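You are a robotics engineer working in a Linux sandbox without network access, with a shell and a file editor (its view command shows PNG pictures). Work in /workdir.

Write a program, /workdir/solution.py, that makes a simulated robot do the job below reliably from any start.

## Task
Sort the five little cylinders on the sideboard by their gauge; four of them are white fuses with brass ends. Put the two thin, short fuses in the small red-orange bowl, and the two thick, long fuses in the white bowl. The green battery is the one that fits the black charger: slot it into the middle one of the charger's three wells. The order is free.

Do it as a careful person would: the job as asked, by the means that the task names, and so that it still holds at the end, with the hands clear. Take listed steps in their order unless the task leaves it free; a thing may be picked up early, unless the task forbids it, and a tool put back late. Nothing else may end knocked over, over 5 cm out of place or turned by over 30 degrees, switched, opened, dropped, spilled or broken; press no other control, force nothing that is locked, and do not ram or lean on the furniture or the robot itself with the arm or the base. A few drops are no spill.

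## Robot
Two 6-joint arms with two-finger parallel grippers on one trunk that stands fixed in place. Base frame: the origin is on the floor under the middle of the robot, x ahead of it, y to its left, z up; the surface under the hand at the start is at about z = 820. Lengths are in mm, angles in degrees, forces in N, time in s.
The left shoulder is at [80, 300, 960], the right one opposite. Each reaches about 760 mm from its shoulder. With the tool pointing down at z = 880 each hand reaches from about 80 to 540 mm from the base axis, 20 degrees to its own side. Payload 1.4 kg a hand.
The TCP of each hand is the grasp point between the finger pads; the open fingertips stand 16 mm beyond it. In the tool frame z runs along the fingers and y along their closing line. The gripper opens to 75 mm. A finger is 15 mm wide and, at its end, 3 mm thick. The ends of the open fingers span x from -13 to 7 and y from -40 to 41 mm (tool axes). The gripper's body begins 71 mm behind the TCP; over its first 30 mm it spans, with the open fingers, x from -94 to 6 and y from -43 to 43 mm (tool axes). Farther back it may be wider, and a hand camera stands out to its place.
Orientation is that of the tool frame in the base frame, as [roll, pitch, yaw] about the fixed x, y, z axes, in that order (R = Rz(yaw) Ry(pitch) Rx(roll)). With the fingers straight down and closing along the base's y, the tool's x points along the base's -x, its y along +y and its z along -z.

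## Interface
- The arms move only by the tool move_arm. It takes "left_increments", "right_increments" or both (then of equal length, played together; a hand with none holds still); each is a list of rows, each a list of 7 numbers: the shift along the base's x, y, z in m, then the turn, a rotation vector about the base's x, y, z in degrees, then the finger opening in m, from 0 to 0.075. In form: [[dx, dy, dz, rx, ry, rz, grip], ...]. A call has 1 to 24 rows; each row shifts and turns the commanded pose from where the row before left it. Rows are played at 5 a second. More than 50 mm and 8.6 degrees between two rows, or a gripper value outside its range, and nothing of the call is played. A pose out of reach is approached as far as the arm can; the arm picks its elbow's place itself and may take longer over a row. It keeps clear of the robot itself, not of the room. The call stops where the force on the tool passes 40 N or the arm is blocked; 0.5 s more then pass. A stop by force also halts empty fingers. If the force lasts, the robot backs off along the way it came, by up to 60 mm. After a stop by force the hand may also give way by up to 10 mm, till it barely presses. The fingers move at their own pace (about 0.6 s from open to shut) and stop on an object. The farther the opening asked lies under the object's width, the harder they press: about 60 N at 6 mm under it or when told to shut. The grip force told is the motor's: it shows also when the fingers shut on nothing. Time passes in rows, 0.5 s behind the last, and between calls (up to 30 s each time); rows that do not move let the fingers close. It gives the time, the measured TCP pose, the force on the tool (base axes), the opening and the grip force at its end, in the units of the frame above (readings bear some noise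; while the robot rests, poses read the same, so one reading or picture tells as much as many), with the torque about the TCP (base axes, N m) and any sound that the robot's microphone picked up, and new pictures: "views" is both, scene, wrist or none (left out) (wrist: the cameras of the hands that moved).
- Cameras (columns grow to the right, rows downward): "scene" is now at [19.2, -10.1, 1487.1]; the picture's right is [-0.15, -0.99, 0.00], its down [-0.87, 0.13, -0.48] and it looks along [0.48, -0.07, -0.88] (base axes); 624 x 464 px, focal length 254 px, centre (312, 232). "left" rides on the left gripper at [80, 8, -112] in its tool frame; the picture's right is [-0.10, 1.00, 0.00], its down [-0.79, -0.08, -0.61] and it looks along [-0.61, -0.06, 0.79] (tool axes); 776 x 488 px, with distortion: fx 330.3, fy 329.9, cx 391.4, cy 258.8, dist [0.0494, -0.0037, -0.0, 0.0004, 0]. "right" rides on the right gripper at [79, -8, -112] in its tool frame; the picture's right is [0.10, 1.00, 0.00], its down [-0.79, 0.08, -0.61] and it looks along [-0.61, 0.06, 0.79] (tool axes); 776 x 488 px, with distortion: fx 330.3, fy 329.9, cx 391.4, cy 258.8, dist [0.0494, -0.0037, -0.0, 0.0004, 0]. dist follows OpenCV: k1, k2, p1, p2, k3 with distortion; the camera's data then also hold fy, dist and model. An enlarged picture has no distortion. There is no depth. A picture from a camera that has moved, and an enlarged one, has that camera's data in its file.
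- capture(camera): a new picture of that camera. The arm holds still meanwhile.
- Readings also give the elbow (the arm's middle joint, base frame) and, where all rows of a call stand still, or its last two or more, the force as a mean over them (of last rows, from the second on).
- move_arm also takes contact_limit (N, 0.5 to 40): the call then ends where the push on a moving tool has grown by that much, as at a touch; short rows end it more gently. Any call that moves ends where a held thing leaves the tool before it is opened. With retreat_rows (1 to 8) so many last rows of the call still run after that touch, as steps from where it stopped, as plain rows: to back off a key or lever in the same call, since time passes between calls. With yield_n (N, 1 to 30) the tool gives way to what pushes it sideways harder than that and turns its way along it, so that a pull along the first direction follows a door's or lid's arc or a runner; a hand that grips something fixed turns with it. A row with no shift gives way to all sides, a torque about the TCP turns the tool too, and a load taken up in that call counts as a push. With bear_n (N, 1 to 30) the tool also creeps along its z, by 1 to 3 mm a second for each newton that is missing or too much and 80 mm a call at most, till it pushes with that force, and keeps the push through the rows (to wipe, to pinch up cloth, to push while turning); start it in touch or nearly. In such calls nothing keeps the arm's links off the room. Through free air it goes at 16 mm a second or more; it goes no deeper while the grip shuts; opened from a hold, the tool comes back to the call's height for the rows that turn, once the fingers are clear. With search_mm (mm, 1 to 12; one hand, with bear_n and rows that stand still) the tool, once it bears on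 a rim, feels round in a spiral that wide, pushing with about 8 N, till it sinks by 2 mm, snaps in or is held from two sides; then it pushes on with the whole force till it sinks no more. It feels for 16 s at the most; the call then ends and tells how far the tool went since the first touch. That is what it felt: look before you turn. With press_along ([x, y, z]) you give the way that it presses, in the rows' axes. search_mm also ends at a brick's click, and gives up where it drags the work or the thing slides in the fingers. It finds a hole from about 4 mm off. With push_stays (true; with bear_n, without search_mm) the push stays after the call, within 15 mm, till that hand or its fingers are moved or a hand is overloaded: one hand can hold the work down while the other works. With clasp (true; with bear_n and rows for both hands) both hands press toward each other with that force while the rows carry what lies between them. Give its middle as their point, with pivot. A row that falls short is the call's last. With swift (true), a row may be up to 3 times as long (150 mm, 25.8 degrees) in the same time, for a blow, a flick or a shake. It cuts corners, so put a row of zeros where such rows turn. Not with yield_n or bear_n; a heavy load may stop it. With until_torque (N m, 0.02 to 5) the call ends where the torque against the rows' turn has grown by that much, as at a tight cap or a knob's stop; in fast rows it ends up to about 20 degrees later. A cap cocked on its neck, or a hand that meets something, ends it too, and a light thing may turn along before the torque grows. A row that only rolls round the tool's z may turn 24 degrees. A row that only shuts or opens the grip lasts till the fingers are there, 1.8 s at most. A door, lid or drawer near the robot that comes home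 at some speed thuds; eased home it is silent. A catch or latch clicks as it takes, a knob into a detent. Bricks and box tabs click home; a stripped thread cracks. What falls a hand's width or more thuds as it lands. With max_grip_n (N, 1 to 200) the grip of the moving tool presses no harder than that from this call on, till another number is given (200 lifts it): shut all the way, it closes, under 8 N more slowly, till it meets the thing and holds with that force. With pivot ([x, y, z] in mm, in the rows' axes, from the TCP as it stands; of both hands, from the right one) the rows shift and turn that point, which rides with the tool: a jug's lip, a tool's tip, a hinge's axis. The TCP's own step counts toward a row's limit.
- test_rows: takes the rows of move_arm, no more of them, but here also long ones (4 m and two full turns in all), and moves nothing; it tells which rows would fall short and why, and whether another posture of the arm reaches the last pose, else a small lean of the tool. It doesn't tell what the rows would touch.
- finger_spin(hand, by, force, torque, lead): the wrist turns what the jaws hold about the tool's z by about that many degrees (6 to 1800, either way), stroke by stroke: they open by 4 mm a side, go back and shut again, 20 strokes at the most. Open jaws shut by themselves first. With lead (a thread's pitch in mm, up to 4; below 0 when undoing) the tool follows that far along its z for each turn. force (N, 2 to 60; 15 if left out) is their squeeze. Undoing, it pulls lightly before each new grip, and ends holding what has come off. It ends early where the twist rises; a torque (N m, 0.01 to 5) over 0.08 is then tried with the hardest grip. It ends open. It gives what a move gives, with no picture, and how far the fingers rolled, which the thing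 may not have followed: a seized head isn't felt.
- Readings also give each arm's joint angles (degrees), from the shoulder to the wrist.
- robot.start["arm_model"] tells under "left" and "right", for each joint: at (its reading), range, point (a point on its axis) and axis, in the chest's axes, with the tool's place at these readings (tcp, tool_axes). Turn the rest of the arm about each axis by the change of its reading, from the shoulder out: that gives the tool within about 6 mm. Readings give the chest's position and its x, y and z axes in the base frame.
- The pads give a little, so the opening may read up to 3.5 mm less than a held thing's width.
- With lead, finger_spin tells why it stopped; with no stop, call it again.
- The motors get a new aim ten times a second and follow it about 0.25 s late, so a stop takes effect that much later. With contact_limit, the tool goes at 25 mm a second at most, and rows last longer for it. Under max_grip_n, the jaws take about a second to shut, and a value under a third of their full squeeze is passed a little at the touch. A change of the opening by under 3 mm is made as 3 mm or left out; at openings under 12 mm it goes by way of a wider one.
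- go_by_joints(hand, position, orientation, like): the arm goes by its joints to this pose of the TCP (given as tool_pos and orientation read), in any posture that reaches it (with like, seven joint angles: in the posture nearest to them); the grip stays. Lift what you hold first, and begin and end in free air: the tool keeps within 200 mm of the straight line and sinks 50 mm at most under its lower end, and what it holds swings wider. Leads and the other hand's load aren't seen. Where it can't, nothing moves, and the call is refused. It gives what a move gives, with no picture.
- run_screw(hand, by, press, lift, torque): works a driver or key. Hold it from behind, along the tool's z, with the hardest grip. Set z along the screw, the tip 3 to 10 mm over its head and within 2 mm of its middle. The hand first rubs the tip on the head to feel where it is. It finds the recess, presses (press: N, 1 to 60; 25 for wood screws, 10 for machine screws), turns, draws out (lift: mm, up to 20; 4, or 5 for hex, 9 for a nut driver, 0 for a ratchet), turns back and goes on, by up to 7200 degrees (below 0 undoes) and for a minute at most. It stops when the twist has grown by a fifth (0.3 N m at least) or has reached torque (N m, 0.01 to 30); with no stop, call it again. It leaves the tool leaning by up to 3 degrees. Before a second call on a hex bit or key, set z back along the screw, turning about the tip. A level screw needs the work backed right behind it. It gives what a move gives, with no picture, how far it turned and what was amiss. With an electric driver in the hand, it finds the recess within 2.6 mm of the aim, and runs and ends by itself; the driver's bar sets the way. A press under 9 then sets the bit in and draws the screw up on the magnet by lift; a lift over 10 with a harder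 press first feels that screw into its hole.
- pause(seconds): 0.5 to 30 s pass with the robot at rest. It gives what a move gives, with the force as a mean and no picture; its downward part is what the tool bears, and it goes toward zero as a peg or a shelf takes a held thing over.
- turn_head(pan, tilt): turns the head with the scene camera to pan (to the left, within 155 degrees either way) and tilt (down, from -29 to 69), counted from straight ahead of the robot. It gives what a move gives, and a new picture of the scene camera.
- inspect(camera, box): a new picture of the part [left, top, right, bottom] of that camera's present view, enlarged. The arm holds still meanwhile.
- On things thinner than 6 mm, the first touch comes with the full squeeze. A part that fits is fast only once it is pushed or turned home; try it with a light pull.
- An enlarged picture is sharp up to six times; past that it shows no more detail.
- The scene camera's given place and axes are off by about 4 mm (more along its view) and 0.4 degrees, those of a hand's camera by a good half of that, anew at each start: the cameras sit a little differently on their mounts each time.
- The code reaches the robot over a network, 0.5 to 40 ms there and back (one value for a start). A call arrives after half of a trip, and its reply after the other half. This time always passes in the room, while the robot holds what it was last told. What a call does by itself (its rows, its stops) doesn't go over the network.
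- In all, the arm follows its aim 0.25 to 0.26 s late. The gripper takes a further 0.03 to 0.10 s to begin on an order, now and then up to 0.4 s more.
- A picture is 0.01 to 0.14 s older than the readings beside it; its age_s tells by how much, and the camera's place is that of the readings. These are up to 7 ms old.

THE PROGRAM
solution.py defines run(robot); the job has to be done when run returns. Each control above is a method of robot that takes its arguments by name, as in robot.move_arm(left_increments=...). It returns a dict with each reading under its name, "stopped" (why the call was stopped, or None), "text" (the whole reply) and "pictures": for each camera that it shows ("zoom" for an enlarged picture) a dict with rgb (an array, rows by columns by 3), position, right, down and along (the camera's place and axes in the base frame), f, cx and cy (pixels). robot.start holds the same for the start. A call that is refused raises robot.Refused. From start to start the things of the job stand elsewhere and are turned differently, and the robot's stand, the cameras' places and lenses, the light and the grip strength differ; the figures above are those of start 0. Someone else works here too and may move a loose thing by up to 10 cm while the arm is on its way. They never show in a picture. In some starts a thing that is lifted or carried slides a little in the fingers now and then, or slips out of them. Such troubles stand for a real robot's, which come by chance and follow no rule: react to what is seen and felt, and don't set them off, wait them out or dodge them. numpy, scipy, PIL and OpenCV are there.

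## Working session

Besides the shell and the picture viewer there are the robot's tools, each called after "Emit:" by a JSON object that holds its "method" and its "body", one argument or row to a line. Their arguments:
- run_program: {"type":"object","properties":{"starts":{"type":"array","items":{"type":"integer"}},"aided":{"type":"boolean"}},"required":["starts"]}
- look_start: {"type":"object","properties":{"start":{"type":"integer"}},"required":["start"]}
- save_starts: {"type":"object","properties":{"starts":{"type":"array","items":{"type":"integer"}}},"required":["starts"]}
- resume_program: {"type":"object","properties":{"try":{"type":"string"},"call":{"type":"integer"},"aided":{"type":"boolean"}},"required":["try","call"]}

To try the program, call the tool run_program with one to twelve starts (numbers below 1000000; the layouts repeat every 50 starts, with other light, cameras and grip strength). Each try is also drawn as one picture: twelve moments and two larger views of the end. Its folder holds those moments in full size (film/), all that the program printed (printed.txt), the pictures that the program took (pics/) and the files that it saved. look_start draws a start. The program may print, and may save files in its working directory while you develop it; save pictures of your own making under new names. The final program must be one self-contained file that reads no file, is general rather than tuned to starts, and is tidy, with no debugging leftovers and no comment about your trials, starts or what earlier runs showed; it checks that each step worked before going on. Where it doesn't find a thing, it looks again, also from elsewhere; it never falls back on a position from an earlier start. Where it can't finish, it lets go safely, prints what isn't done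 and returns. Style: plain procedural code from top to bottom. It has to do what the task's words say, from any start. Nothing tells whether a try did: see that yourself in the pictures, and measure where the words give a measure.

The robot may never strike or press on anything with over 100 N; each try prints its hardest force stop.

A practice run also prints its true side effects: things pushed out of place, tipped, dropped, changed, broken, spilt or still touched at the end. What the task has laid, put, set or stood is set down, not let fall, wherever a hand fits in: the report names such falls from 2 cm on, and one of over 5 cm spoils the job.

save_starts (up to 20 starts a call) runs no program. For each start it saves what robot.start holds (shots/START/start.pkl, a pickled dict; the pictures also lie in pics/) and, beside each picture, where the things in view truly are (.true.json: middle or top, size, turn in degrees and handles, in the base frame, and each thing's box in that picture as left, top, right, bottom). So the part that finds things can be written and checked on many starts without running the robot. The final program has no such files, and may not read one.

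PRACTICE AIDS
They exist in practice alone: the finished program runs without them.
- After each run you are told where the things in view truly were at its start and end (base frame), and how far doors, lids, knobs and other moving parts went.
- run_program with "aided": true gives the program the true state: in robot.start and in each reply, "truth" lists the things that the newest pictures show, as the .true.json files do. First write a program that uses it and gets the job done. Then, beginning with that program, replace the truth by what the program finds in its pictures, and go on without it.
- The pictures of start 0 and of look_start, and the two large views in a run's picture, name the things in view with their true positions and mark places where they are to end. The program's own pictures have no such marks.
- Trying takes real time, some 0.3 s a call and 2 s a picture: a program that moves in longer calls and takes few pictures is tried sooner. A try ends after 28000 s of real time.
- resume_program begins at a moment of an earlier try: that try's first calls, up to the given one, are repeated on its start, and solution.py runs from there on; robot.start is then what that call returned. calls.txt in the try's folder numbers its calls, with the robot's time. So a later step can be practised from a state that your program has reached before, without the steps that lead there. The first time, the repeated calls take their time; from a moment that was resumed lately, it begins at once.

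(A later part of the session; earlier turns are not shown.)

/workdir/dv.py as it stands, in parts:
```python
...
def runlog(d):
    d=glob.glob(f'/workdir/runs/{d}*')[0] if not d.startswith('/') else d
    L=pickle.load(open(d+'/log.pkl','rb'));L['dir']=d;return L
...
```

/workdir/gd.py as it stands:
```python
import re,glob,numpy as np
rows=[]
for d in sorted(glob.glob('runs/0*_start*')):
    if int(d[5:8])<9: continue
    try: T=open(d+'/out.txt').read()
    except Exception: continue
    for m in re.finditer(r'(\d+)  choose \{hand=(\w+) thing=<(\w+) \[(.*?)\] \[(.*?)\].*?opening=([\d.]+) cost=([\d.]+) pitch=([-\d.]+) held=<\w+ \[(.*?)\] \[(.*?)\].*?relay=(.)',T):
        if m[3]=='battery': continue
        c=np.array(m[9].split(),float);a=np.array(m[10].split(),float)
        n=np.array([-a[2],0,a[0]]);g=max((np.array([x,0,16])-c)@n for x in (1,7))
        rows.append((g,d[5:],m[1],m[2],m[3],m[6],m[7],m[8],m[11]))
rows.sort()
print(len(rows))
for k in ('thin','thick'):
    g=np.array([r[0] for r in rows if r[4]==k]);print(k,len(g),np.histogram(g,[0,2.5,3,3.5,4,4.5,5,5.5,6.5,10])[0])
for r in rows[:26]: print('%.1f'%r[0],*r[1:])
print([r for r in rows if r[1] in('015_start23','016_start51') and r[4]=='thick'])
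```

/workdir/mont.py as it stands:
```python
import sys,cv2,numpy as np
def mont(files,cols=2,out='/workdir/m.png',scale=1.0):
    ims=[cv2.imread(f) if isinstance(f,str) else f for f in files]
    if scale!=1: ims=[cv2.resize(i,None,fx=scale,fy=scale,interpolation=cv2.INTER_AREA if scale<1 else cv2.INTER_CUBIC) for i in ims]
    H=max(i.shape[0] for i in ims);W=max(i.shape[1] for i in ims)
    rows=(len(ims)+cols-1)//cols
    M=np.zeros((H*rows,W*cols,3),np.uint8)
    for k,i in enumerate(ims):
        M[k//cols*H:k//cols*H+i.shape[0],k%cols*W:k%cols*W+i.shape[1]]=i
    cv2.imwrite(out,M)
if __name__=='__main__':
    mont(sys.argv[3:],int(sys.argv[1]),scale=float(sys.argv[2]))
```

Emit:
{"method": "run_program", "body": {
  "starts": [51,23,59,53,77,62,61,56]
}}

```text
start 51: the program ran to its end; ended at 546 s after 322 calls; force stops 0; side effects: none; picture: runs/018_start51/film.png
truly, at the start (base frame, mm): 30 A cartridge fuse middle [520.0, -57.0, 827.0], turned 31.0 degrees; salsa bowl middle [547.0, -332.0, 842.0], turned -30.0 degrees; 30 A cartridge fuse middle [469.0, 91.0, 827.0], turned -157.0 degrees; 60 A cartridge fuse middle [632.0, -139.0, 830.0], turned -175.0 degrees; soup bowl middle [549.0, 256.0, 852.0], turned 24.0 degrees; 60 A cartridge fuse middle [608.0, 118.0, 830.0], turned 157.0 degrees; rechargeable battery middle [580.0, -66.0, 845.0], turned 171.0 degrees; charger well 2 top [700.0, -30.0, 832.0], turned -90.0 degrees; key card middle [540.0, 480.0, 821.0], turned 102.0 degrees; vaporiser switch middle [674.0, 190.0, 832.0], slid to -0.0 (shut 0.0, open 8.0); games drawer middle [596.0, -140.0, 713.0], slid to 0.0 (shut 0.0, open 312.0); sideboard top drawer middle [587.0, 367.0, 652.0], slid to 0.0 (shut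 0.0, open 312.0); mosquito vaporiser middle [730.0, 190.0, 835.0], turned -90.0 degrees; charger switch middle [662.0, -50.0, 863.0], slid to 0.0 (shut 0.0, open 14.0); router middle [780.0, -330.0, 905.0], turned -90.0 degrees; dynamo torch middle [747.0, 431.0, 840.0], turned -100.0 degrees
truly, at the end (base frame, mm): 30 A cartridge fuse middle [550.0, -322.0, 834.0], turned 84.0 degrees; salsa bowl middle [547.0, -332.0, 842.0], turned -30.0 degrees; 30 A cartridge fuse middle [544.0, -345.0, 834.0], turned 79.0 degrees; 60 A cartridge fuse middle [547.0, 239.0, 843.0], turned -95.0 degrees; soup bowl middle [549.0, 256.0, 852.0], turned 24.0 degrees; 60 A cartridge fuse middle [551.0, 260.0, 840.0], turned 83.0 degrees; rechargeable battery middle [699.0, -32.0, 857.0], turned 173.0 degrees; charger well 2 top [700.0, -30.0, 832.0], turned -90.0 degrees; key card middle [540.0, 480.0, 821.0], turned 102.0 degrees; safe key 1 middle [559.0, -626.0, 970.0], slid to -0.0 (shut 0.0, open 2.0); safe key 4 middle [559.0, -626.0, 938.0], slid to -0.0 (shut 0.0, open 2.0); safe key 7 middle [559.0, -626.0, 906.0], slid to -0.0 (shut 0.0, open 2.0); safe key C middle [559.0, -626.0, 874.0], slid to -0.0 (shut 0.0, open 2.0); safe key 2 middle [559.0, -660.0, 970.0], slid to -0.0 (shut 0.0, open 2.0); safe key 5 middle [559.0, -660.0, 938.0], slid to -0.0 (shut 0.0, open 2.0); safe key 8 middle [559.0, -660.0, 906.0], slid to -0.0 (shut 0.0, open 2.0)
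truly, parts that move: vaporiser switch slides from 0 (shut) to 8 (open) mm: -0 at the start, -0 to -0 on the way, -0 at the end; games drawer slides from 0 (shut) to 312 (open) mm: 0 at the start, 0 to 0 on the way, 0 at the end; sideboard top drawer slides from 0 (shut) to 312 (open) mm: 0 at the start, 0 to 0 on the way, 0 at the end; charger switch slides from 0 (shut) to 14 (open) mm: 0 at the start, 0 to 0 on the way, 0 at the end; safe door turns from 0 (shut) to 100 (open) degrees: 0 at the start, 0 to 0 on the way, 0 at the end; bedding drawer slides from 0 (shut) to 312 (open) mm: 0 at the start, 0 to 0 on the way, 0 at the end; safe key 1 slides from 0 (shut) to 2 (open) mm: -0 at the start, -0 to -0 on the way, -0 at the end; safe key 4 slides from 0 (shut) to 2 (open) mm: -0 at the start, -0 to -0 on the way, -0 at the end
Setback: the thick fuse is not in the fingers.
Done: both thin fuses in the red bowl.
Done: both thick fuses in the white bowl.
Done: the battery in the charger's middle well.

start 23: the program ran to its end; ended at 426 s after 238 calls; force stops 0; side effects: none; picture: runs/018_start23/film.png
truly, at the start (base frame, mm): 30 A cartridge fuse middle [612.0, -94.0, 827.0], turned -24.0 degrees; salsa bowl middle [563.0, -274.0, 842.0], turned 87.0 degrees; 30 A cartridge fuse middle [435.0, 149.0, 827.0], turned -14.0 degrees; 60 A cartridge fuse middle [542.0, -34.0, 830.0], turned 45.0 degrees; soup bowl middle [488.0, 273.0, 852.0], turned 14.0 degrees; 60 A cartridge fuse middle [563.0, 82.0, 830.0], turned 158.0 degrees; rechargeable battery middle [414.0, -157.0, 845.0], turned -158.0 degrees; charger well 2 top [650.0, 20.0, 832.0], turned -90.0 degrees; key card middle [490.0, 530.0, 821.0], turned 102.0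 degrees; mosquito vaporiser middle [680.0, 240.0, 835.0], turned -90.0 degrees; sideboard top drawer middle [537.0, 417.0, 652.0], slid to 0.0 (shut 0.0, open 312.0); games drawer middle [546.0, -90.0, 713.0], slid to 0.0 (shut 0.0, open 312.0); router middle [730.0, -280.0, 905.0], turned -90.0 degrees; charger switch middle [612.0, 0.0, 863.0], slid to 0.0 (shut 0.0, open 14.0); safe door middle [520.0, -640.0, 942.0], turned to 0.0 degrees (shut 0.0, open 100.0); battery charger middle [640.0, 20.0, 838.0], turned -90.0 degrees
truly, at the end (base frame, mm): 30 A cartridge fuse middle [563.0, -280.0, 834.0], turned 88.0 degrees; salsa bowl middle [563.0, -274.0, 842.0], turned 87.0 degrees; 30 A cartridge fuse middle [561.0, -262.0, 834.0], turned -88.0 degrees; 60 A cartridge fuse middle [488.0, 278.0, 840.0], turned 83.0 degrees; soup bowl middle [488.0, 273.0, 852.0], turned 14.0 degrees; 60 A cartridge fuse middle [486.0, 258.0, 843.0], turned 83.0 degrees; rechargeable battery middle [649.0, 22.0, 857.0], turned -132.0 degrees; charger well 2 top [650.0, 20.0, 832.0], turned -90.0 degrees; key card middle [490.0, 530.0, 821.0], turned 102.0 degrees; safe key 1 middle [509.0, -576.0, 970.0], slid to -0.0 (shut 0.0, open 2.0); safe key 4 middle [509.0, -576.0, 938.0], slid to -0.0 (shut 0.0, open 2.0); safe key 7 middle [509.0, -576.0, 906.0], slid to -0.0 (shut 0.0, open 2.0); safe key 2 middle [509.0, -610.0, 970.0], slid to -0.0 (shut 0.0, open 2.0); safe key C middle [509.0, -576.0, 874.0], slid to -0.0 (shut 0.0, open 2.0); safe key 5 middle [509.0, -610.0, 938.0], slid to -0.0 (shut 0.0, open 2.0); safe key 8 middle [509.0, -610.0, 906.0], slid to -0.0 (shut 0.0, open 2.0)
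truly, parts that move: sideboard top drawer slides from 0 (shut) to 312 (open) mm: 0 at the start, 0 to 0 on the way, 0 at the end; games drawer slides from 0 (shut) to 312 (open) mm: 0 at the start, 0 to 0 on the way, 0 at the end; charger switch slides from 0 (shut) to 14 (open) mm: 0 at the start, 0 to 0 on the way, 0 at the end; safe door turns from 0 (shut) to 100 (open) degrees: 0 at the start, 0 to 0 on the way, 0 at the end; bedding drawer slides from 0 (shut) to 312 (open) mm: 0 at the start, 0 to 0 on the way, 0 at the end; vaporiser switch slides from 0 (shut) to 8 (open) mm: -0 at the start, -0 to -0 on the way, -0 at the end; safe key 1 slides from 0 (shut) to 2 (open) mm: -0 at the start, -0 to -0 on the way, -0 at the end; safe key 4 slides from 0 (shut) to 2 (open) mm: -0 at the start, -0 to -0 on the way, -0 at the end
Setback: the thin fuse is not where it was.
Done: both thin fuses in the red bowl.
Done: both thick fuses in the white bowl.
Done: the battery in the charger's middle well.

start 59: the program ran to its end; ended at 403 s after 232 calls; force stops 0; side effects: none; picture: runs/018_start59/film.png
truly, at the start (base frame, mm): 30 A cartridge fuse middle [466.0, -288.0, 827.0], turned -139.0 degrees; salsa bowl middle [553.0, -323.0, 842.0], turned -177.0 degrees; 30 A cartridge fuse middle [411.0, -43.0, 827.0], turned -164.0 degrees; 60 A cartridge fuse middle [551.0, -235.0, 830.0], turned -93.0 degrees; soup bowl middle [473.0, 226.0, 852.0], turned 43.0 degrees; 60 A cartridge fuse middle [441.0, 57.0, 830.0], turned -32.0 degrees; rechargeable battery middle [491.0, -100.0, 845.0], turned 144.0 degrees; charger well 2 top [650.0, -30.0, 832.0], turned -90.0 degrees; safe key C middle [509.0, -626.0, 874.0], slid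 to -0.0 (shut 0.0, open 2.0); safe key 7 middle [509.0, -626.0, 906.0], slid to -0.0 (shut 0.0, open 2.0); safe key 4 middle [509.0, -626.0, 938.0], slid to -0.0 (shut 0.0, open 2.0); safe key 0 middle [509.0, -660.0, 874.0], slid to -0.0 (shut 0.0, open 2.0); safe key 8 middle [509.0, -660.0, 906.0], slid to -0.0 (shut 0.0, open 2.0); safe key # middle [509.0, -694.0, 874.0], slid to -0.0 (shut 0.0, open 2.0); safe key 9 middle [509.0, -694.0, 906.0], slid to -0.0 (shut 0.0, open 2.0); safe door middle [520.0, -690.0, 942.0], turned to 0.0 degrees (shut 0.0, open 100.0)
truly, at the end (base frame, mm): 30 A cartridge fuse middle [551.0, -337.0, 834.0], turned -94.0 degrees; salsa bowl middle [553.0, -323.0, 842.0], turned -177.0 degrees; 30 A cartridge fuse middle [551.0, -315.0, 834.0], turned 91.0 degrees; 60 A cartridge fuse middle [500.0, 193.0, 856.0], turned -42.0 degrees; soup bowl middle [500.0, 180.0, 852.0], turned 40.0 degrees; 60 A cartridge fuse middle [500.0, 180.0, 839.0], turned -108.0 degrees; rechargeable battery middle [651.0, -29.0, 857.0], turned 157.0 degrees; charger well 2 top [650.0, -30.0, 832.0], turned -90.0 degrees; key card middle [490.0, 480.0, 821.0], turned 102.0 degrees; safe key 1 middle [509.0, -626.0, 970.0], slid to -0.0 (shut 0.0, open 2.0); safe key 4 middle [509.0, -626.0, 938.0], slid to -0.0 (shut 0.0, open 2.0); safe key 7 middle [509.0, -626.0, 906.0], slid to -0.0 (shut 0.0, open 2.0); safe key C middle [509.0, -626.0, 874.0], slid to -0.0 (shut 0.0, open 2.0); safe key 2 middle [509.0, -660.0, 970.0], slid to -0.0 (shut 0.0, open 2.0); safe key 5 middle [509.0, -660.0, 938.0], slid to -0.0 (shut 0.0, open 2.0); safe key 8 middle [509.0, -660.0, 906.0], slid to -0.0 (shut 0.0, open 2.0)
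truly, parts that move: safe key C slides from 0 (shut) to 2 (open) mm: -0 at the start, -0 to -0 on the way, -0 at the end; safe key 7 slides from 0 (shut) to 2 (open) mm: -0 at the start, -0 to -0 on the way, -0 at the end; safe key 4 slides from 0 (shut) to 2 (open) mm: -0 at the start, -0 to -0 on the way, -0 at the end; safe key 0 slides from 0 (shut) to 2 (open) mm: -0 at the start, -0 to -0 on the way, -0 at the end; safe key 8 slides from 0 (shut) to 2 (open) mm: -0 at the start, -0 to -0 on the way, -0 at the end; safe key # slides from 0 (shut) to 2 (open) mm: -0 at the start, -0 to -0 on the way, -0 at the end; safe key 9 slides from 0 (shut) to 2 (open) mm: -0 at the start, -0 to -0 on the way, -0 at the end; safe door turns from 0 (shut) to 100 (open) degrees: 0 at the start, 0 to 0 on the way, 0 at the end
Not done: both thin fuses in the red bowl.
Not done: both thick fuses in the white bowl.
Done: the battery in the charger's middle well.

start 53: the program ran to its end; ended at 510 s after 282 calls; force stops 0; side effects: none; picture: runs/018_start53/film.png
truly, at the start (base frame, mm): 30 A cartridge fuse middle [631.0, -281.0, 827.0], turned 90.0 degrees; salsa bowl middle [604.0, -436.0, 842.0], turned -159.0 degrees; 30 A cartridge fuse middle [600.0, -74.0, 827.0], turned -134.0 degrees; 60 A cartridge fuse middle [546.0, -198.0, 830.0], turned 4.0 degrees; soup bowl middle [561.0, 277.0, 852.0], turned -160.0 degrees; 60 A cartridge fuse middle [606.0, 90.0, 830.0], turned -107.0 degrees; rechargeable battery middle [583.0, -200.0, 845.0], turned -60.0 degrees; charger well 2 top [700.0, -80.0, 832.0], turned -90.0 degrees; key card middle [540.0, 430.0, 821.0], turned 102.0 degrees; games drawer middle [596.0, -190.0, 713.0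], slid to 0.0 (shut 0.0, open 312.0); sideboard top drawer middle [587.0, 317.0, 652.0], slid to 0.0 (shut 0.0, open 312.0); vaporiser switch middle [674.0, 140.0, 832.0], slid to -0.0 (shut 0.0, open 8.0); charger switch middle [662.0, -100.0, 863.0], slid to 0.0 (shut 0.0, open 14.0); dynamo torch middle [747.0, 381.0, 840.0], turned -100.0 degrees; mosquito vaporiser middle [730.0, 140.0, 835.0], turned -90.0 degrees; battery charger middle [690.0, -80.0, 838.0], turned -90.0 degrees
truly, at the end (base frame, mm): 30 A cartridge fuse middle [598.0, -442.0, 834.0], turned 66.0 degrees; salsa bowl middle [604.0, -436.0, 842.0], turned -159.0 degrees; 30 A cartridge fuse middle [610.0, -425.0, 834.0], turned -124.0 degrees; 60 A cartridge fuse middle [559.0, 260.0, 844.0], turned -94.0 degrees; soup bowl middle [561.0, 277.0, 852.0], turned -160.0 degrees; 60 A cartridge fuse middle [560.0, 280.0, 840.0], turned -92.0 degrees; rechargeable battery middle [700.0, -79.0, 857.0], turned -52.0 degrees; charger well 2 top [700.0, -80.0, 832.0], turned -90.0 degrees; key card middle [540.0, 430.0, 821.0], turned 102.0 degrees; safe key 1 middle [559.0, -676.0, 970.0], slid to -0.0 (shut 0.0, open 2.0); safe key 4 middle [559.0, -676.0, 938.0], slid to -0.0 (shut 0.0, open 2.0); safe key 7 middle [559.0, -676.0, 906.0], slid to -0.0 (shut 0.0, open 2.0); safe key C middle [559.0, -676.0, 874.0], slid to -0.0 (shut 0.0, open 2.0)
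truly, parts that move: games drawer slides from 0 (shut) to 312 (open) mm: 0 at the start, 0 to 0 on the way, 0 at the end; sideboard top drawer slides from 0 (shut) to 312 (open) mm: 0 at the start, 0 to 0 on the way, 0 at the end; vaporiser switch slides from 0 (shut) to 8 (open) mm: -0 at the start, -0 to -0 on the way, -0 at the end; charger switch slides from 0 (shut) to 14 (open) mm: 0 at the start, 0 to 0 on the way, 0 at the end; safe key 1 slides from 0 (shut) to 2 (open) mm: -0 at the start, -0 to -0 on the way, -0 at the end; safe key 2 slides from 0 (shut) to 2 (open) mm: -0 at the start, -0 to -0 on the way, -0 at the end; safe key 4 slides from 0 (shut) to 2 (open) mm: -0 at the start, -0 to -0 on the way, -0 at the end; torch crank turns from 0 (shut) to 360 (open) degrees: -0 at the start, -0 to -0 on the way, -0 at the end
Done: both thin fuses in the red bowl.
Done: both thick fuses in the white bowl.
Done: the battery in the charger's middle well.

start 77: the program ran to its end; ended at 454 s after 261 calls; force stops 0; side effects: none; picture: runs/018_start77/film.png
truly, at the start (base frame, mm): 30 A cartridge fuse middle [516.0, -212.0, 827.0], turned 168.0 degrees; salsa bowl middle [637.0, -224.0, 842.0], turned -4.0 degrees; 30 A cartridge fuse middle [467.0, 33.0, 827.0], turned -131.0 degrees; 60 A cartridge fuse middle [636.0, -87.0, 830.0], turned -7.0 degrees; soup bowl middle [575.0, 313.0, 852.0], turned 28.0 degrees; 60 A cartridge fuse middle [591.0, 66.0, 830.0], turned 168.0 degrees; rechargeable battery middle [549.0, -47.0, 845.0], turned 68.0 degrees; charger well 2 top [700.0, 20.0, 832.0], turned -90.0 degrees; key card middle [540.0, 530.0, 821.0], turned 102.0 degrees; sideboard top drawer middle [587.0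, 417.0, 652.0], slid to 0.0 (shut 0.0, open 312.0); games drawer middle [596.0, -90.0, 713.0], slid to 0.0 (shut 0.0, open 312.0); mosquito vaporiser middle [730.0, 240.0, 835.0], turned -90.0 degrees; torch switch middle [706.0, 488.0, 866.0], slid to 0.0 (shut 0.0, open 14.0); router middle [780.0, -280.0, 905.0], turned -90.0 degrees; safe door middle [570.0, -640.0, 942.0], turned to 0.0 degrees (shut 0.0, open 100.0); dynamo torch middle [747.0, 481.0, 840.0], turned -100.0 degrees
truly, at the end (base frame, mm): 30 A cartridge fuse middle [634.0, -223.0, 834.0], turned 96.0 degrees; salsa bowl middle [637.0, -224.0, 842.0], turned -4.0 degrees; 30 A cartridge fuse middle [639.0, -237.0, 834.0], turned -81.0 degrees; 60 A cartridge fuse middle [574.0, 330.0, 844.0], turned -88.0 degrees; soup bowl middle [575.0, 313.0, 852.0], turned 28.0 degrees; 60 A cartridge fuse middle [574.0, 310.0, 839.0], turned -86.0 degrees; rechargeable battery middle [701.0, 21.0, 857.0], turned 78.0 degrees; charger well 2 top [700.0, 20.0, 832.0], turned -90.0 degrees; safe key 1 middle [559.0, -576.0, 970.0], slid to -0.0 (shut 0.0, open 2.0); key card middle [540.0, 530.0, 821.0], turned 102.0 degrees; safe key 4 middle [559.0, -576.0, 938.0], slid to -0.0 (shut 0.0, open 2.0); safe key 7 middle [559.0, -576.0, 906.0], slid to -0.0 (shut 0.0, open 2.0); safe key 2 middle [559.0, -610.0, 970.0], slid to -0.0 (shut 0.0, open 2.0); safe key C middle [559.0, -576.0, 874.0], slid to -0.0 (shut 0.0, open 2.0); safe key 5 middle [559.0, -610.0, 938.0], slid to -0.0 (shut 0.0, open 2.0); safe key 8 middle [559.0, -610.0, 906.0], slid to -0.0 (shut 0.0, open 2.0)
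truly, parts that move: sideboard top drawer slides from 0 (shut) to 312 (open) mm: 0 at the start, 0 to 0 on the way, 0 at the end; games drawer slides from 0 (shut) to 312 (open) mm: 0 at the start, 0 to 0 on the way, 0 at the end; torch switch slides from 0 (shut) to 14 (open) mm: 0 at the start, 0 to 0 on the way, 0 at the end; safe door turns from 0 (shut) to 100 (open) degrees: 0 at the start, 0 to 0 on the way, 0 at the end; charger switch slides from 0 (shut) to 14 (open) mm: 0 at the start, 0 to 0 on the way, 0 at the end; bedding drawer slides from 0 (shut) to 312 (open) mm: 0 at the start, 0 to 0 on the way, 0 at the end; vaporiser switch slides from 0 (shut) to 8 (open) mm: -0 at the start, -0 to -0 on the way, -0 at the end; safe key 1 slides from 0 (shut) to 2 (open) mm: -0 at the start, -0 to -0 on the way, -0 at the end
Done: both thin fuses in the red bowl.
Done: both thick fuses in the white bowl.
Done: the battery in the charger's middle well.

start 62: the program ran to its end; ended at 394 s after 223 calls; force stops 0; side effects: none; picture: runs/018_start62/film.png
truly, at the start (base frame, mm): 30 A cartridge fuse middle [495.0, -192.0, 827.0], turned 4.0 degrees; salsa bowl middle [581.0, -196.0, 842.0], turned -86.0 degrees; 30 A cartridge fuse middle [520.0, 34.0, 827.0], turned 14.0 degrees; 60 A cartridge fuse middle [521.0, -69.0, 830.0], turned 126.0 degrees; soup bowl middle [525.0, 327.0, 852.0], turned 76.0 degrees; 60 A cartridge fuse middle [513.0, 144.0, 830.0], turned 159.0 degrees; rechargeable battery middle [424.0, -18.0, 845.0], turned 175.0 degrees; charger well 2 top [650.0, 20.0, 832.0], turned -90.0 degrees; key card middle [490.0, 530.0, 821.0], turned 102.0 degrees; mosquito vaporiser middle [680.0, 240.0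, 835.0], turned -90.0 degrees; sideboard top drawer middle [537.0, 417.0, 652.0], slid to 0.0 (shut 0.0, open 312.0); games drawer middle [546.0, -90.0, 713.0], slid to 0.0 (shut 0.0, open 312.0); torch switch middle [656.0, 488.0, 866.0], slid to 0.0 (shut 0.0, open 14.0); router middle [730.0, -280.0, 905.0], turned -90.0 degrees; dynamo torch middle [697.0, 481.0, 840.0], turned -100.0 degrees; safe door middle [520.0, -640.0, 942.0], turned to 0.0 degrees (shut 0.0, open 100.0)
truly, at the end (base frame, mm): 30 A cartridge fuse middle [585.0, -209.0, 834.0], turned 107.0 degrees; salsa bowl middle [581.0, -196.0, 842.0], turned -86.0 degrees; 30 A cartridge fuse middle [577.0, -188.0, 834.0], turned -72.0 degrees; 60 A cartridge fuse middle [526.0, 309.0, 845.0], turned 96.0 degrees; soup bowl middle [525.0, 327.0, 852.0], turned 76.0 degrees; 60 A cartridge fuse middle [524.0, 331.0, 839.0], turned -88.0 degrees; rechargeable battery middle [651.0, 21.0, 857.0], turned -170.0 degrees; charger well 2 top [650.0, 20.0, 832.0], turned -90.0 degrees; key card middle [490.0, 530.0, 821.0], turned 102.0 degrees; safe key 1 middle [509.0, -576.0, 970.0], slid to -0.0 (shut 0.0, open 2.0); safe key 4 middle [509.0, -576.0, 938.0], slid to -0.0 (shut 0.0, open 2.0); safe key 7 middle [509.0, -576.0, 906.0], slid to -0.0 (shut 0.0, open 2.0); safe key 2 middle [509.0, -610.0, 970.0], slid to -0.0 (shut 0.0, open 2.0); safe key C middle [509.0, -576.0, 874.0], slid to -0.0 (shut 0.0, open 2.0); safe key 5 middle [509.0, -610.0, 938.0], slid to -0.0 (shut 0.0, open 2.0); safe key 8 middle [509.0, -610.0, 906.0], slid to -0.0 (shut 0.0, open 2.0)
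truly, parts that move: sideboard top drawer slides from 0 (shut) to 312 (open) mm: 0 at the start, 0 to 0 on the way, 0 at the end; games drawer slides from 0 (shut) to 312 (open) mm: 0 at the start, 0 to 0 on the way, 0 at the end; torch switch slides from 0 (shut) to 14 (open) mm: 0 at the start, 0 to 0 on the way, 0 at the end; safe door turns from 0 (shut) to 100 (open) degrees: 0 at the start, 0 to 0 on the way, 0 at the end; charger switch slides from 0 (shut) to 14 (open) mm: 0 at the start, 0 to 0 on the way, 0 at the end; bedding drawer slides from 0 (shut) to 312 (open) mm: 0 at the start, 0 to 0 on the way, 0 at the end; safe knob turns from 0 (shut) to 80 (open) degrees: 0 at the start, 0 to 0 on the way, 0 at the end; vaporiser switch slides from 0 (shut) to 8 (open) mm: -0 at the start, -0 to -0 on the way, -0 at the end
Done: both thin fuses in the red bowl.
Done: both thick fuses in the white bowl.
Done: the battery in the charger's middle well.

start 61: the program ran to its end; ended at 399 s after 226 calls; force stops 0; side effects: none; picture: runs/018_start61/film.png
truly, at the start (base frame, mm): 30 A cartridge fuse middle [457.0, -53.0, 827.0], turned 39.0 degrees; salsa bowl middle [476.0, -221.0, 842.0], turned 174.0 degrees; 30 A cartridge fuse middle [452.0, 46.0, 827.0], turned -101.0 degrees; 60 A cartridge fuse middle [535.0, -60.0, 830.0], turned -67.0 degrees; soup bowl middle [482.0, 232.0, 852.0], turned -3.0 degrees; 60 A cartridge fuse middle [512.0, 26.0, 830.0], turned -6.0 degrees; rechargeable battery middle [437.0, 2.0, 845.0], turned 66.0 degrees; charger well 2 top [650.0, 20.0, 832.0], turned -90.0 degrees; key card middle [490.0, 530.0, 821.0], turned 102.0 degrees; mosquito vaporiser middle [680.0, 240.0,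 835.0], turned -90.0 degrees; sideboard top drawer middle [537.0, 417.0, 652.0], slid to 0.0 (shut 0.0, open 312.0); games drawer middle [546.0, -90.0, 713.0], slid to 0.0 (shut 0.0, open 312.0); router middle [730.0, -280.0, 905.0], turned -90.0 degrees; router switch middle [727.0, -330.0, 869.0], slid to 14.0 (shut 0.0, open 14.0); charger switch middle [612.0, 0.0, 863.0], slid to 0.0 (shut 0.0, open 14.0); safe door middle [520.0, -640.0, 942.0], turned to 0.0 degrees (shut 0.0, open 100.0)
truly, at the end (base frame, mm): 30 A cartridge fuse middle [475.0, -232.0, 834.0], turned -86.0 degrees; salsa bowl middle [476.0, -221.0, 842.0], turned 175.0 degrees; 30 A cartridge fuse middle [475.0, -212.0, 834.0], turned -81.0 degrees; 60 A cartridge fuse middle [485.0, 250.0, 844.0], turned -93.0 degrees; soup bowl middle [482.0, 232.0, 852.0], turned -3.0 degrees; 60 A cartridge fuse middle [483.0, 231.0, 839.0], turned 86.0 degrees; rechargeable battery middle [652.0, 21.0, 857.0], turned 74.0 degrees; charger well 2 top [650.0, 20.0, 832.0], turned -90.0 degrees; key card middle [490.0, 530.0, 821.0], turned 102.0 degrees; safe key 1 middle [509.0, -576.0, 970.0], slid to -0.0 (shut 0.0, open 2.0); safe key 4 middle [509.0, -576.0, 938.0], slid to -0.0 (shut 0.0, open 2.0); safe key 7 middle [509.0, -576.0, 906.0], slid to -0.0 (shut 0.0, open 2.0); safe key 2 middle [509.0, -610.0, 970.0], slid to -0.0 (shut 0.0, open 2.0); safe key C middle [509.0, -576.0, 874.0], slid to -0.0 (shut 0.0, open 2.0); safe key 5 middle [509.0, -610.0, 938.0], slid to -0.0 (shut 0.0, open 2.0); safe key 8 middle [509.0, -610.0, 906.0], slid to -0.0 (shut 0.0, open 2.0)
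truly, parts that move: sideboard top drawer slides from 0 (shut) to 312 (open) mm: 0 at the start, 0 to 0 on the way, 0 at the end; games drawer slides from 0 (shut) to 312 (open) mm: 0 at the start, 0 to 0 on the way, 0 at the end; router switch slides from 0 (shut) to 14 (open) mm: 14 at the start, 14 to 14 on the way, 14 at the end; charger switch slides from 0 (shut) to 14 (open) mm: 0 at the start, 0 to 0 on the way, 0 at the end; safe door turns from 0 (shut) to 100 (open) degrees: 0 at the start, 0 to 0 on the way, 0 at the end; bedding drawer slides from 0 (shut) to 312 (open) mm: 0 at the start, 0 to 0 on the way, 0 at the end; vaporiser switch slides from 0 (shut) to 8 (open) mm: -0 at the start, -0 to -0 on the way, -0 at the end; safe key 1 slides from 0 (shut) to 2 (open) mm: -0 at the start, -0 to -0 on the way, -0 at the end
Done: both thin fuses in the red bowl.
Done: both thick fuses in the white bowl.
Done: the battery in the charger's middle well.

start 56: the program ran to its end; ended at 386 s after 227 calls; force stops 0; side effects: none; picture: runs/018_start56/film.png
truly, at the start (base frame, mm): 30 A cartridge fuse middle [515.0, -33.0, 827.0], turned -178.0 degrees; salsa bowl middle [460.0, -245.0, 842.0], turned -112.0 degrees; 30 A cartridge fuse middle [387.0, 31.0, 827.0], turned -52.0 degrees; 60 A cartridge fuse middle [568.0, -102.0, 830.0], turned -109.0 degrees; soup bowl middle [437.0, 386.0, 852.0], turned 52.0 degrees; 60 A cartridge fuse middle [458.0, 120.0, 830.0], turned 144.0 degrees; rechargeable battery middle [402.0, -71.0, 845.0], turned -167.0 degrees; charger well 2 top [600.0, 20.0, 832.0], turned -90.0 degrees; key card middle [440.0, 530.0, 821.0], turned 102.0 degrees; router middle [680.0, -280.0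, 905.0], turned -90.0 degrees; vaporiser switch middle [574.0, 240.0, 832.0], slid to -0.0 (shut 0.0, open 8.0); games drawer middle [496.0, -90.0, 713.0], slid to 0.0 (shut 0.0, open 312.0); sideboard top drawer middle [487.0, 417.0, 652.0], slid to 0.0 (shut 0.0, open 312.0); mosquito vaporiser middle [630.0, 240.0, 835.0], turned -90.0 degrees; charger switch middle [562.0, 0.0, 863.0], slid to 0.0 (shut 0.0, open 14.0); safe door middle [470.0, -640.0, 942.0], turned to 0.0 degrees (shut 0.0, open 100.0)
truly, at the end (base frame, mm): 30 A cartridge fuse middle [460.0, -253.0, 834.0], turned 93.0 degrees; salsa bowl middle [460.0, -245.0, 842.0], turned -112.0 degrees; 30 A cartridge fuse middle [456.0, -237.0, 834.0], turned -82.0 degrees; 60 A cartridge fuse middle [421.0, 399.0, 847.0], turned -55.0 degrees; soup bowl middle [437.0, 386.0, 852.0], turned 52.0 degrees; 60 A cartridge fuse middle [438.0, 385.0, 839.0], turned 110.0 degrees; rechargeable battery middle [601.0, 21.0, 857.0], turned -148.0 degrees; charger well 2 top [600.0, 20.0, 832.0], turned -90.0 degrees; safe key 1 middle [459.0, -576.0, 970.0], slid to -0.0 (shut 0.0, open 2.0); key card middle [440.0, 530.0, 821.0], turned 102.0 degrees; safe key 4 middle [459.0, -576.0, 938.0], slid to -0.0 (shut 0.0, open 2.0); safe key 7 middle [459.0, -576.0, 906.0], slid to -0.0 (shut 0.0, open 2.0); safe key 2 middle [459.0, -610.0, 970.0], slid to -0.0 (shut 0.0, open 2.0); safe key C middle [459.0, -576.0, 874.0], slid to -0.0 (shut 0.0, open 2.0); safe key 5 middle [459.0, -610.0, 938.0], slid to -0.0 (shut 0.0, open 2.0); safe key 8 middle [459.0, -610.0, 906.0], slid to -0.0 (shut 0.0, open 2.0)
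truly, parts that move: vaporiser switch slides from 0 (shut) to 8 (open) mm: -0 at the start, -0 to -0 on the way, -0 at the end; games drawer slides from 0 (shut) to 312 (open) mm: 0 at the start, 0 to 0 on the way, 0 at the end; sideboard top drawer slides from 0 (shut) to 312 (open) mm: 0 at the start, 0 to 0 on the way, 0 at the end; charger switch slides from 0 (shut) to 14 (open) mm: 0 at the start, 0 to 0 on the way, 0 at the end; safe door turns from 0 (shut) to 100 (open) degrees: 0 at the start, 0 to 0 on the way, 0 at the end; bedding drawer slides from 0 (shut) to 312 (open) mm: 0 at the start, 0 to 0 on the way, 0 at the end; torch switch slides from 0 (shut) to 14 (open) mm: 0 at the start, 0 to 0 on the way, 0 at the end; safe knob turns from 0 (shut) to 80 (open) degrees: 0 at the start, 0 to 0 on the way, 0 at the end
Done: both thin fuses in the red bowl.
Done: both thick fuses in the white bowl.
Done: the battery in the charger's middle well.
```

```bash
cd /workdir && grep -n -B16 -A3 -E "TROUBLE" runs/018_start51/out.txt | cut -c1-230 | head -40; echo ======; grep -vE " sink | centre_over |fit_error" runs/018_start59/out.txt | tail -32 | cut -c1-420
```

```text
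133-223  sink (0) [-0.19 -0.10 -0.52] [-0.10 -0.09 -0.17] lead [-1.4 0.32 -5.7] F [0.90 -0.30 2.1]
134-231  survey (<battery [706.3 -33.5 857.0] [0.00 0.00 1.00] 1.90> <red [554.8 -332.5 820.0] [0.00 -0.00 1.00] 0.95> <white [556.3 253.4 820.0] [-0.00 0.00 1.00] 0.92> <charger [707.3 -31.5 856.0] [1.00 0.00 0.00] 0.85> <thick [
135-231  choose {hand=left thing=<thick [521.8 1.6 830.2] [0.55 0.84 -0.00] 0.83> p=[519.1 1.3 842.2] opening=42.50 cost=2.15 pitch=15.00 held=<thick [1.5 0.00 12.2] [0.97 -0.00 -0.26] > put_cost=1.01 relay=None}
136-234  find_again <thick [520.9 0.65 829.8] [0.55 0.84 -0.00] 0.94> d [-0.91 -0.92 -0.42]
137-236  sink (38) [1.5 -1.8 42.3] [-0.14 -0.39 0.34] lead [-0.04 2.6 -7.7] F [2.7 -1.1 1.7]
138-237  find_again <thick [520.7 0.76 829.2] [0.55 0.83 -0.00] 0.95> d [-0.20 0.11 -0.57]
139-238  centre_over [-0.37 0.49 36.6] [0.47 0.27 0.33]
140-239  sink (22) [-2.5 2.8 11.5] [0.95 0.89 -0.17] lead [2.7 -0.56 8.4] F [7.0 -5.7 0.60]
141-240  centre_over [0.60 0.89 13.4] [0.15 -0.10 -0.09]
142-241  sink (8) [-0.76 -0.01 7.2] [-0.07 -0.09 -0.12] lead [2.9 -1.4 7.4] F [7.2 -4.6 -0.60]
143-242  sink (0) [1.6 -1.7 5.9] [-0.41 -0.68 -0.19] lead [1.3 0.21 1.6] F [4.8 -3.6 2.4]
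144-243  sink (0) [0.58 -0.57 4.0] [-0.27 -0.42 0.18] lead [0.77 0.76 -2.4] F [4.8 -3.5 0.70]
145-244  sink (0) [0.29 -0.48 3.0] [-0.25 0.01 0.18] lead [0.52 1.2 -5.3] F [-6.2 5.2 -1.2]
146-245  sink (0) [0.39 -0.98 2.8] [-0.21 -0.12 0.06] lead [0.17 2.2 -8.1] F [3.7 -3.7 2.9]
147-246  sink (0) [0.38 -0.87 2.6] [-0.34 -0.15 0.13] lead [-0.19 3.0 -10.7] F [5.3 -4.5 4.0]
148-249   STOP stopped in row 7 (left hand): the held thing left the tool; the commanded pose is now the measured one ()
149:249 !! TROUBLE in play the thick fuse is not in the fingers
150-255  survey (<battery [706.3 -33.4 857.0] [0.00 0.00 1.00] 1.88> <thick [574.4 -37.4 830.3] [-0.59 -0.81 0.00] 0.96> <red [554.6 -332.5 820.0] [0.00 -0.00 1.00] 0.94> <white [556.3 253.4 820.0] [-0.00 0.00 1.00] 0.92> <charger
151-255  choose {hand=right thing=<thick [574.4 -37.4 830.3] [-0.59 -0.81 0.00] 0.96> p=[572.2 -40.5 838.4] opening=42.50 cost=10.25 pitch=30.00 held=<thick [0.75 -0.00 8.9] [0.87 -0.00 -0.50] > relay=([520.0 0.00 820.0] 26.89)}
152-258  find_again <thick [572.9 -36.0 829.9] [-0.58 -0.81 0.00] 0.92> d [-1.5 1.4 -0.42]
======
152  find_again <red [557.0 -322.5 818.7] [0.00 -0.00 1.00] 0.92> d [-0.65 0.37 -0.35]
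152  tubes_in (<thin [-1.5 1.5 14.0] [1.00 0.00 0.00] 0.59>)
156  survey (<battery [648.3 -27.7 857.0] [0.00 0.00 1.00] 1.88> <red [552.4 -319.5 820.0] [-0.00 -0.00 1.00] 0.93> <thick [552.0 -232.6 830.3] [-1.00 0.06 0.00] 0.88> <thin [466.9 -284.8 827.0] [0.67 -0.75 0.00] 0.88> <charger [648.3 -28.7 856.0] [1.00 0.01 -0.00] 0.86> <white [498.9 179.7 820.0] [-0.00 -0.00 1.00] 0.82>)
156  choose {hand=right thing=<thin [466.9 -284.8 827.0] [0.67 -0.75 0.00] 0.88> p=[465.7 -283.5 838.3] opening=36.00 cost=3.03 pitch=15.00 held=<thin [1.3 -0.00 11.3] [0.97 0.00 -0.26] > put_cost=2.83 relay=None}
158  find_again <thin [467.0 -286.6 826.6] [0.66 -0.75 0.00] 0.94> d [0.15 -1.7 -0.36]
161  find_again <thin [466.0 -287.9 826.1] [0.66 -0.75 -0.00] 0.95> d [-0.97 -1.3 -0.50]
172  pick <thin [1.5 0.00 10.2] [0.97 -0.00 -0.26] > 12.70
174 >find_in_hand <thin [1.5 0.00 10.2] [0.97 -0.00 -0.26] >
174  find_in_hand <thin [1.5 0.00 10.2] [0.97 -0.00 -0.26] >
174  find_again <red [556.5 -323.7 819.1] [0.00 0.00 1.00] 0.96> d [4.1 -4.2 -0.88]
174  tubes_in (<thin [-1.5 0.00 14.0] [-0.99 0.10 0.00] 0.71>)
174 >set_down <thin [555.8 -339.4 840.9] [-1.00 0.05 -0.00] > [0.25 -0.18 -0.95]
183  find_again <red [557.6 -323.6 818.8] [0.00 0.00 1.00] 0.88> d [1.0 0.09 -0.34]
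183  tubes_in (<thin [0.00 -13.5 14.0] [-0.99 0.10 0.00] 0.64> <thin [-1.5 9.0 14.0] [1.00 0.00 0.00] 0.50>)
187  survey (<battery [648.2 -27.7 857.0] [0.00 0.00 1.00] 1.88> <red [552.3 -319.4 820.0] [-0.00 -0.00 1.00] 0.93> <thick [551.9 -232.5 830.2] [-1.00 0.06 0.00] 0.88> <charger [648.2 -28.7 856.0] [1.00 0.01 -0.00] 0.86> <white [498.9 179.7 820.0] [-0.00 -0.00 1.00] 0.82>)
187  choose {hand=right thing=<thick [551.9 -232.5 830.2] [-1.00 0.06 0.00] 0.88> p=[546.3 -231.4 839.3] opening=42.50 cost=6.64 pitch=45.00 held=<thick [2.4 -0.00 10.4] [0.71 0.00 -0.71] > put_cost=4.84 relay=None}
189  find_again <thick [552.8 -233.1 829.7] [-1.00 0.05 0.00] 0.70> d [0.85 -0.58 -0.53]
192  find_again <thick [553.3 -234.2 829.2] [-1.00 0.06 0.00] 0.65> d [0.53 -1.1 -0.47]
202  pick <thick [7.8 -0.00 4.0] [0.68 -0.00 -0.73] > 19.30
205 >find_in_hand <thick [7.8 -0.00 4.0] [0.68 -0.00 -0.73] >
205  find_in_hand <thick [7.8 -0.00 4.0] [0.68 -0.00 -0.73] >
205 !! TROUBLE in find_again the white bowl is not where it was
207  find_again <white [504.5 186.4 820.3] [-0.00 -0.00 1.00] 0.72> d [5.5 6.7 0.31]
207  tubes_in ()
207 >set_down <thick [497.7 192.6 861.6] [-0.67 -0.74 -0.00] > [0.49 0.54 -0.68]
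225  find_again <white [492.8 183.4 819.5] [-0.00 -0.00 1.00] 0.90> d [-11.7 -3.0 -0.80]
225  tubes_in (<thick [9.0 10.5 20.5] [0.50 0.87 0.00] 1.00> <thin [15.0 -22.5 14.0] [0.98 0.21 0.00] 0.74>)
229  survey (<battery [648.3 -27.7 857.0] [0.00 0.00 1.00] 1.88> <red [552.4 -319.4 820.0] [-0.00 -0.00 1.00] 0.94> <charger [648.3 -28.7 856.0] [1.00 0.01 -0.00] 0.86> <white [498.9 179.7 820.0] [-0.00 -0.00 1.00] 0.81>)
229  choose None
232  survey (<battery [648.3 -27.7 857.0] [0.00 0.00 1.00] 1.87> <red [552.3 -319.4 820.0] [-0.00 -0.00 1.00] 0.94> <charger [648.3 -28.7 856.0] [1.00 0.01 -0.00] 0.87> <white [498.9 179.7 820.0] [-0.00 -0.00 1.00] 0.81>)
232  choose None
232 cpu 49.45
```

```bash
cd /workdir && cat > q.py <<'E'
from dv import *
for d,h,ns in (('018_start51','left',range(245,251)),('018_start51','left',range(185,193))):
    L=runlog(d)
    for n in ns:
        name,k,r=L['calls'][n-1]
        inc=k.get(h+'_increments',[])
        print(n,'t',r['t'],len(inc),1000*np.array(inc)[:,:3].sum(0) if inc else '',r[h+'_tool_pos'],r[h+'_orientation'],r[h+'_force'],r[h+'_gripper_width'],r[h+'_finger_force'],r['stopped'])
    print()
print(L['calls'][248][2]['text'][:200], [l for l in L['calls'][248][2]['text'].split('\n') if 'sound' in l or 'mic' in l])
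E
python3 q.py; grep -E "choose|pick " runs/018_start51/out.txt | cut -c1-220; python3 gd.py | head -3
```

```text
245 t 423.1 1 [-0.3  0.4 -3. ] [512.4, 2.6, 840.9] [-170.0, 13.9, -119.4] [3.7, -3.7, 2.9] 43.2 0.1 None
246 t 423.8 1 [-0.4  0.9 -2.8] [512.4, 2.7, 840.7] [-169.9, 13.8, -119.3] [5.3, -4.5, 4.0] 43.2 0.5 None
247 t 425.3 3 [0. 0. 0.] [511.6, 3.3, 839.3] [-170.3, 13.9, -119.8] [1.5, -0.1, 2.2] 19.2 50.3 None
248 t 426.0 1 [ 0.   0.  13.3] [509.4, 4.3, 844.3] [-171.1, 13.9, -120.0] [-5.4, 3.6, -0.9] 19.2 50.3 None
249 t 428.2 9 [-14.1   9.7  90.4] [503.7, 8.7, 899.9] [-171.4, 13.9, -120.1] [0.0, -0.4, -0.4] 0.0 34.0 stopped in row 7 (left hand): the held thing left the tool; the commanded pose is now the measured one
250 t 429.4 3 [-12.9   8.4  34.1] [491.4, 16.0, 928.0] [-172.2, 14.0, -120.5] [-6.0, 4.7, -3.4] 0.0 33.7 None

185 t 324.7 2 [0. 0. 0.] [539.9, 253.4, 918.1] [-179.5, 17.7, 176.5] [-0.1, -0.7, -1.7] 19.2 49.7 None
186 t 326.1 2 [-0.3  0.  15.7] [539.7, 254.0, 932.6] [-179.5, 17.8, 176.6] [-6.6, 1.0, -4.6] 19.2 49.3 None
187 t 327.0 2 [ -0.3   2.9 -15.7] [540.1, 258.0, 920.2] [-179.5, 17.8, 176.7] [6.6, -0.7, 0.5] 19.2 50.2 None
188 t 327.7 1 [ 5.8 -0.9 -0.1] [546.1, 258.0, 921.3] [-179.0, 19.2, 177.0] [9.8, -0.4, 1.4] 19.2 51.0 None
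189 t 329.8 3 [  0.5  -0.9 -38.1] [548.0, 256.1, 889.4] [-178.8, 19.9, 176.6] [-7.7, 1.5, -1.3] 19.2 49.9 None
190 t 331.4 2 [ -1.1   1.  -28.2] [547.4, 256.8, 866.3] [-178.8, 19.5, 176.7] [0.6, 0.6, 0.7] 19.2 49.9 None
191 t 332.4 1 [ -0.3   0.2 -13.1] [546.9, 256.4, 853.2] [-178.8, 18.9, 176.6] [2.2, 0.0, 2.5] 19.2 49.3 None
192 t 333.7 3 [0. 0. 0.] [546.7, 256.8, 852.0] [-178.8, 18.8, 176.6] [-3.9, 0.2, -0.1] 29.2 0.0 None

t: 428.2
left_tool_pos: [503.7, 8.7, 899.9]
left_orientation: [-171.4, 13.9, -120.1]
left_force: [0.0, -0.4, -0.4]
left_ft_torque: [0.0, 0.02, 0.03]
left_gripper_width: 0.0
left_finger_force: 34.0
lef []
 42  choose {hand=right thing=<battery [587.9 -67.2 845.0] [0.00 -0.00 1.00] 0.90> p=[584.8 -68.6 863.0] opening=36.00 cost=2.54 pitch=60.00 held=<battery [13.9 -0.00 12.0] [-0.87 -0.00 -0.50] > put_cost=2.33 relay=None}
 55  pick <battery [12.7 -0.00 11.0] [-0.86 -0.00 -0.50] > 12.40
 96  choose {hand=right thing=<thin [528.9 -57.9 827.0] [0.52 -0.86 -0.00] 0.85> p=[527.4 -57.6 839.7] opening=36.00 cost=3.31 pitch=10.00 held=<thin [1.3 -0.00 12.8] [0.98 -0.00 -0.17] > put_cost=1.18 relay=None}
113  pick <thin [1.1 0.00 11.8] [0.99 -0.00 -0.17] > 12.40
131  choose {hand=right thing=<thin [477.9 89.5 827.0] [0.38 -0.92 0.00] 0.87> p=[478.8 84.4 839.5] opening=36.00 cost=6.06 pitch=40.00 held=<thin [4.2 -0.00 12.9] [0.77 0.00 -0.64] > put_cost=2.74 relay=None}
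148  pick <thin [4.5 -0.00 11.4] [0.76 -0.00 -0.65] > 12.40
165  choose {hand=left thing=<thick [617.6 116.5 830.2] [-0.39 -0.92 0.00] 0.96> p=[613.6 115.6 842.8] opening=32.50 cost=9.61 pitch=20.00 held=<thick [2.2 -0.00 13.1] [0.94 -0.00 -0.34] > put_cost=0.00 relay=None}
183  pick <thick [1.8 -0.00 12.2] [0.94 0.00 -0.34] > 19.20
200  choose {hand=right thing=<thick [641.6 -140.8 830.2] [0.09 -1.00 0.00] 1.00> p=[638.7 -145.5 842.5] opening=32.50 cost=16.30 pitch=35.00 held=<thick [3.6 -0.00 13.0] [0.82 -0.00 -0.57] > relay=([520.0 0.00 820.0] 56
216  pick <thick [3.5 -0.00 11.9] [0.82 -0.00 -0.58] > 19.20
231  choose {hand=left thing=<thick [521.8 1.6 830.2] [0.55 0.84 -0.00] 0.83> p=[519.1 1.3 842.2] opening=42.50 cost=2.15 pitch=15.00 held=<thick [1.5 0.00 12.2] [0.97 -0.00 -0.26] > put_cost=1.01 relay=None}
255  choose {hand=right thing=<thick [574.4 -37.4 830.3] [-0.59 -0.81 0.00] 0.96> p=[572.2 -40.5 838.4] opening=42.50 cost=10.25 pitch=30.00 held=<thick [0.75 -0.00 8.9] [0.87 -0.00 -0.50] > relay=([520.0 0.00 820.0] 26.
272  pick <thick [2.1 0.00 7.0] [0.86 -0.00 -0.51] > 19.20
287  choose {hand=left thing=<thick [520.9 0.98 830.2] [0.89 0.45 -0.00] 0.84> p=[518.4 2.1 842.2] opening=42.50 cost=5.15 pitch=15.00 held=<thick [1.5 -0.00 12.2] [0.97 -0.00 -0.26] > put_cost=1.01 relay=None}
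304  pick <thick [2.5 -0.00 10.9] [0.97 0.00 -0.26] > 19.20
224
thin 103 [ 0  0  1  0 17  0  0 85  0]
thick 121 [ 0  0  0  0 16  0 23  1 81]
```

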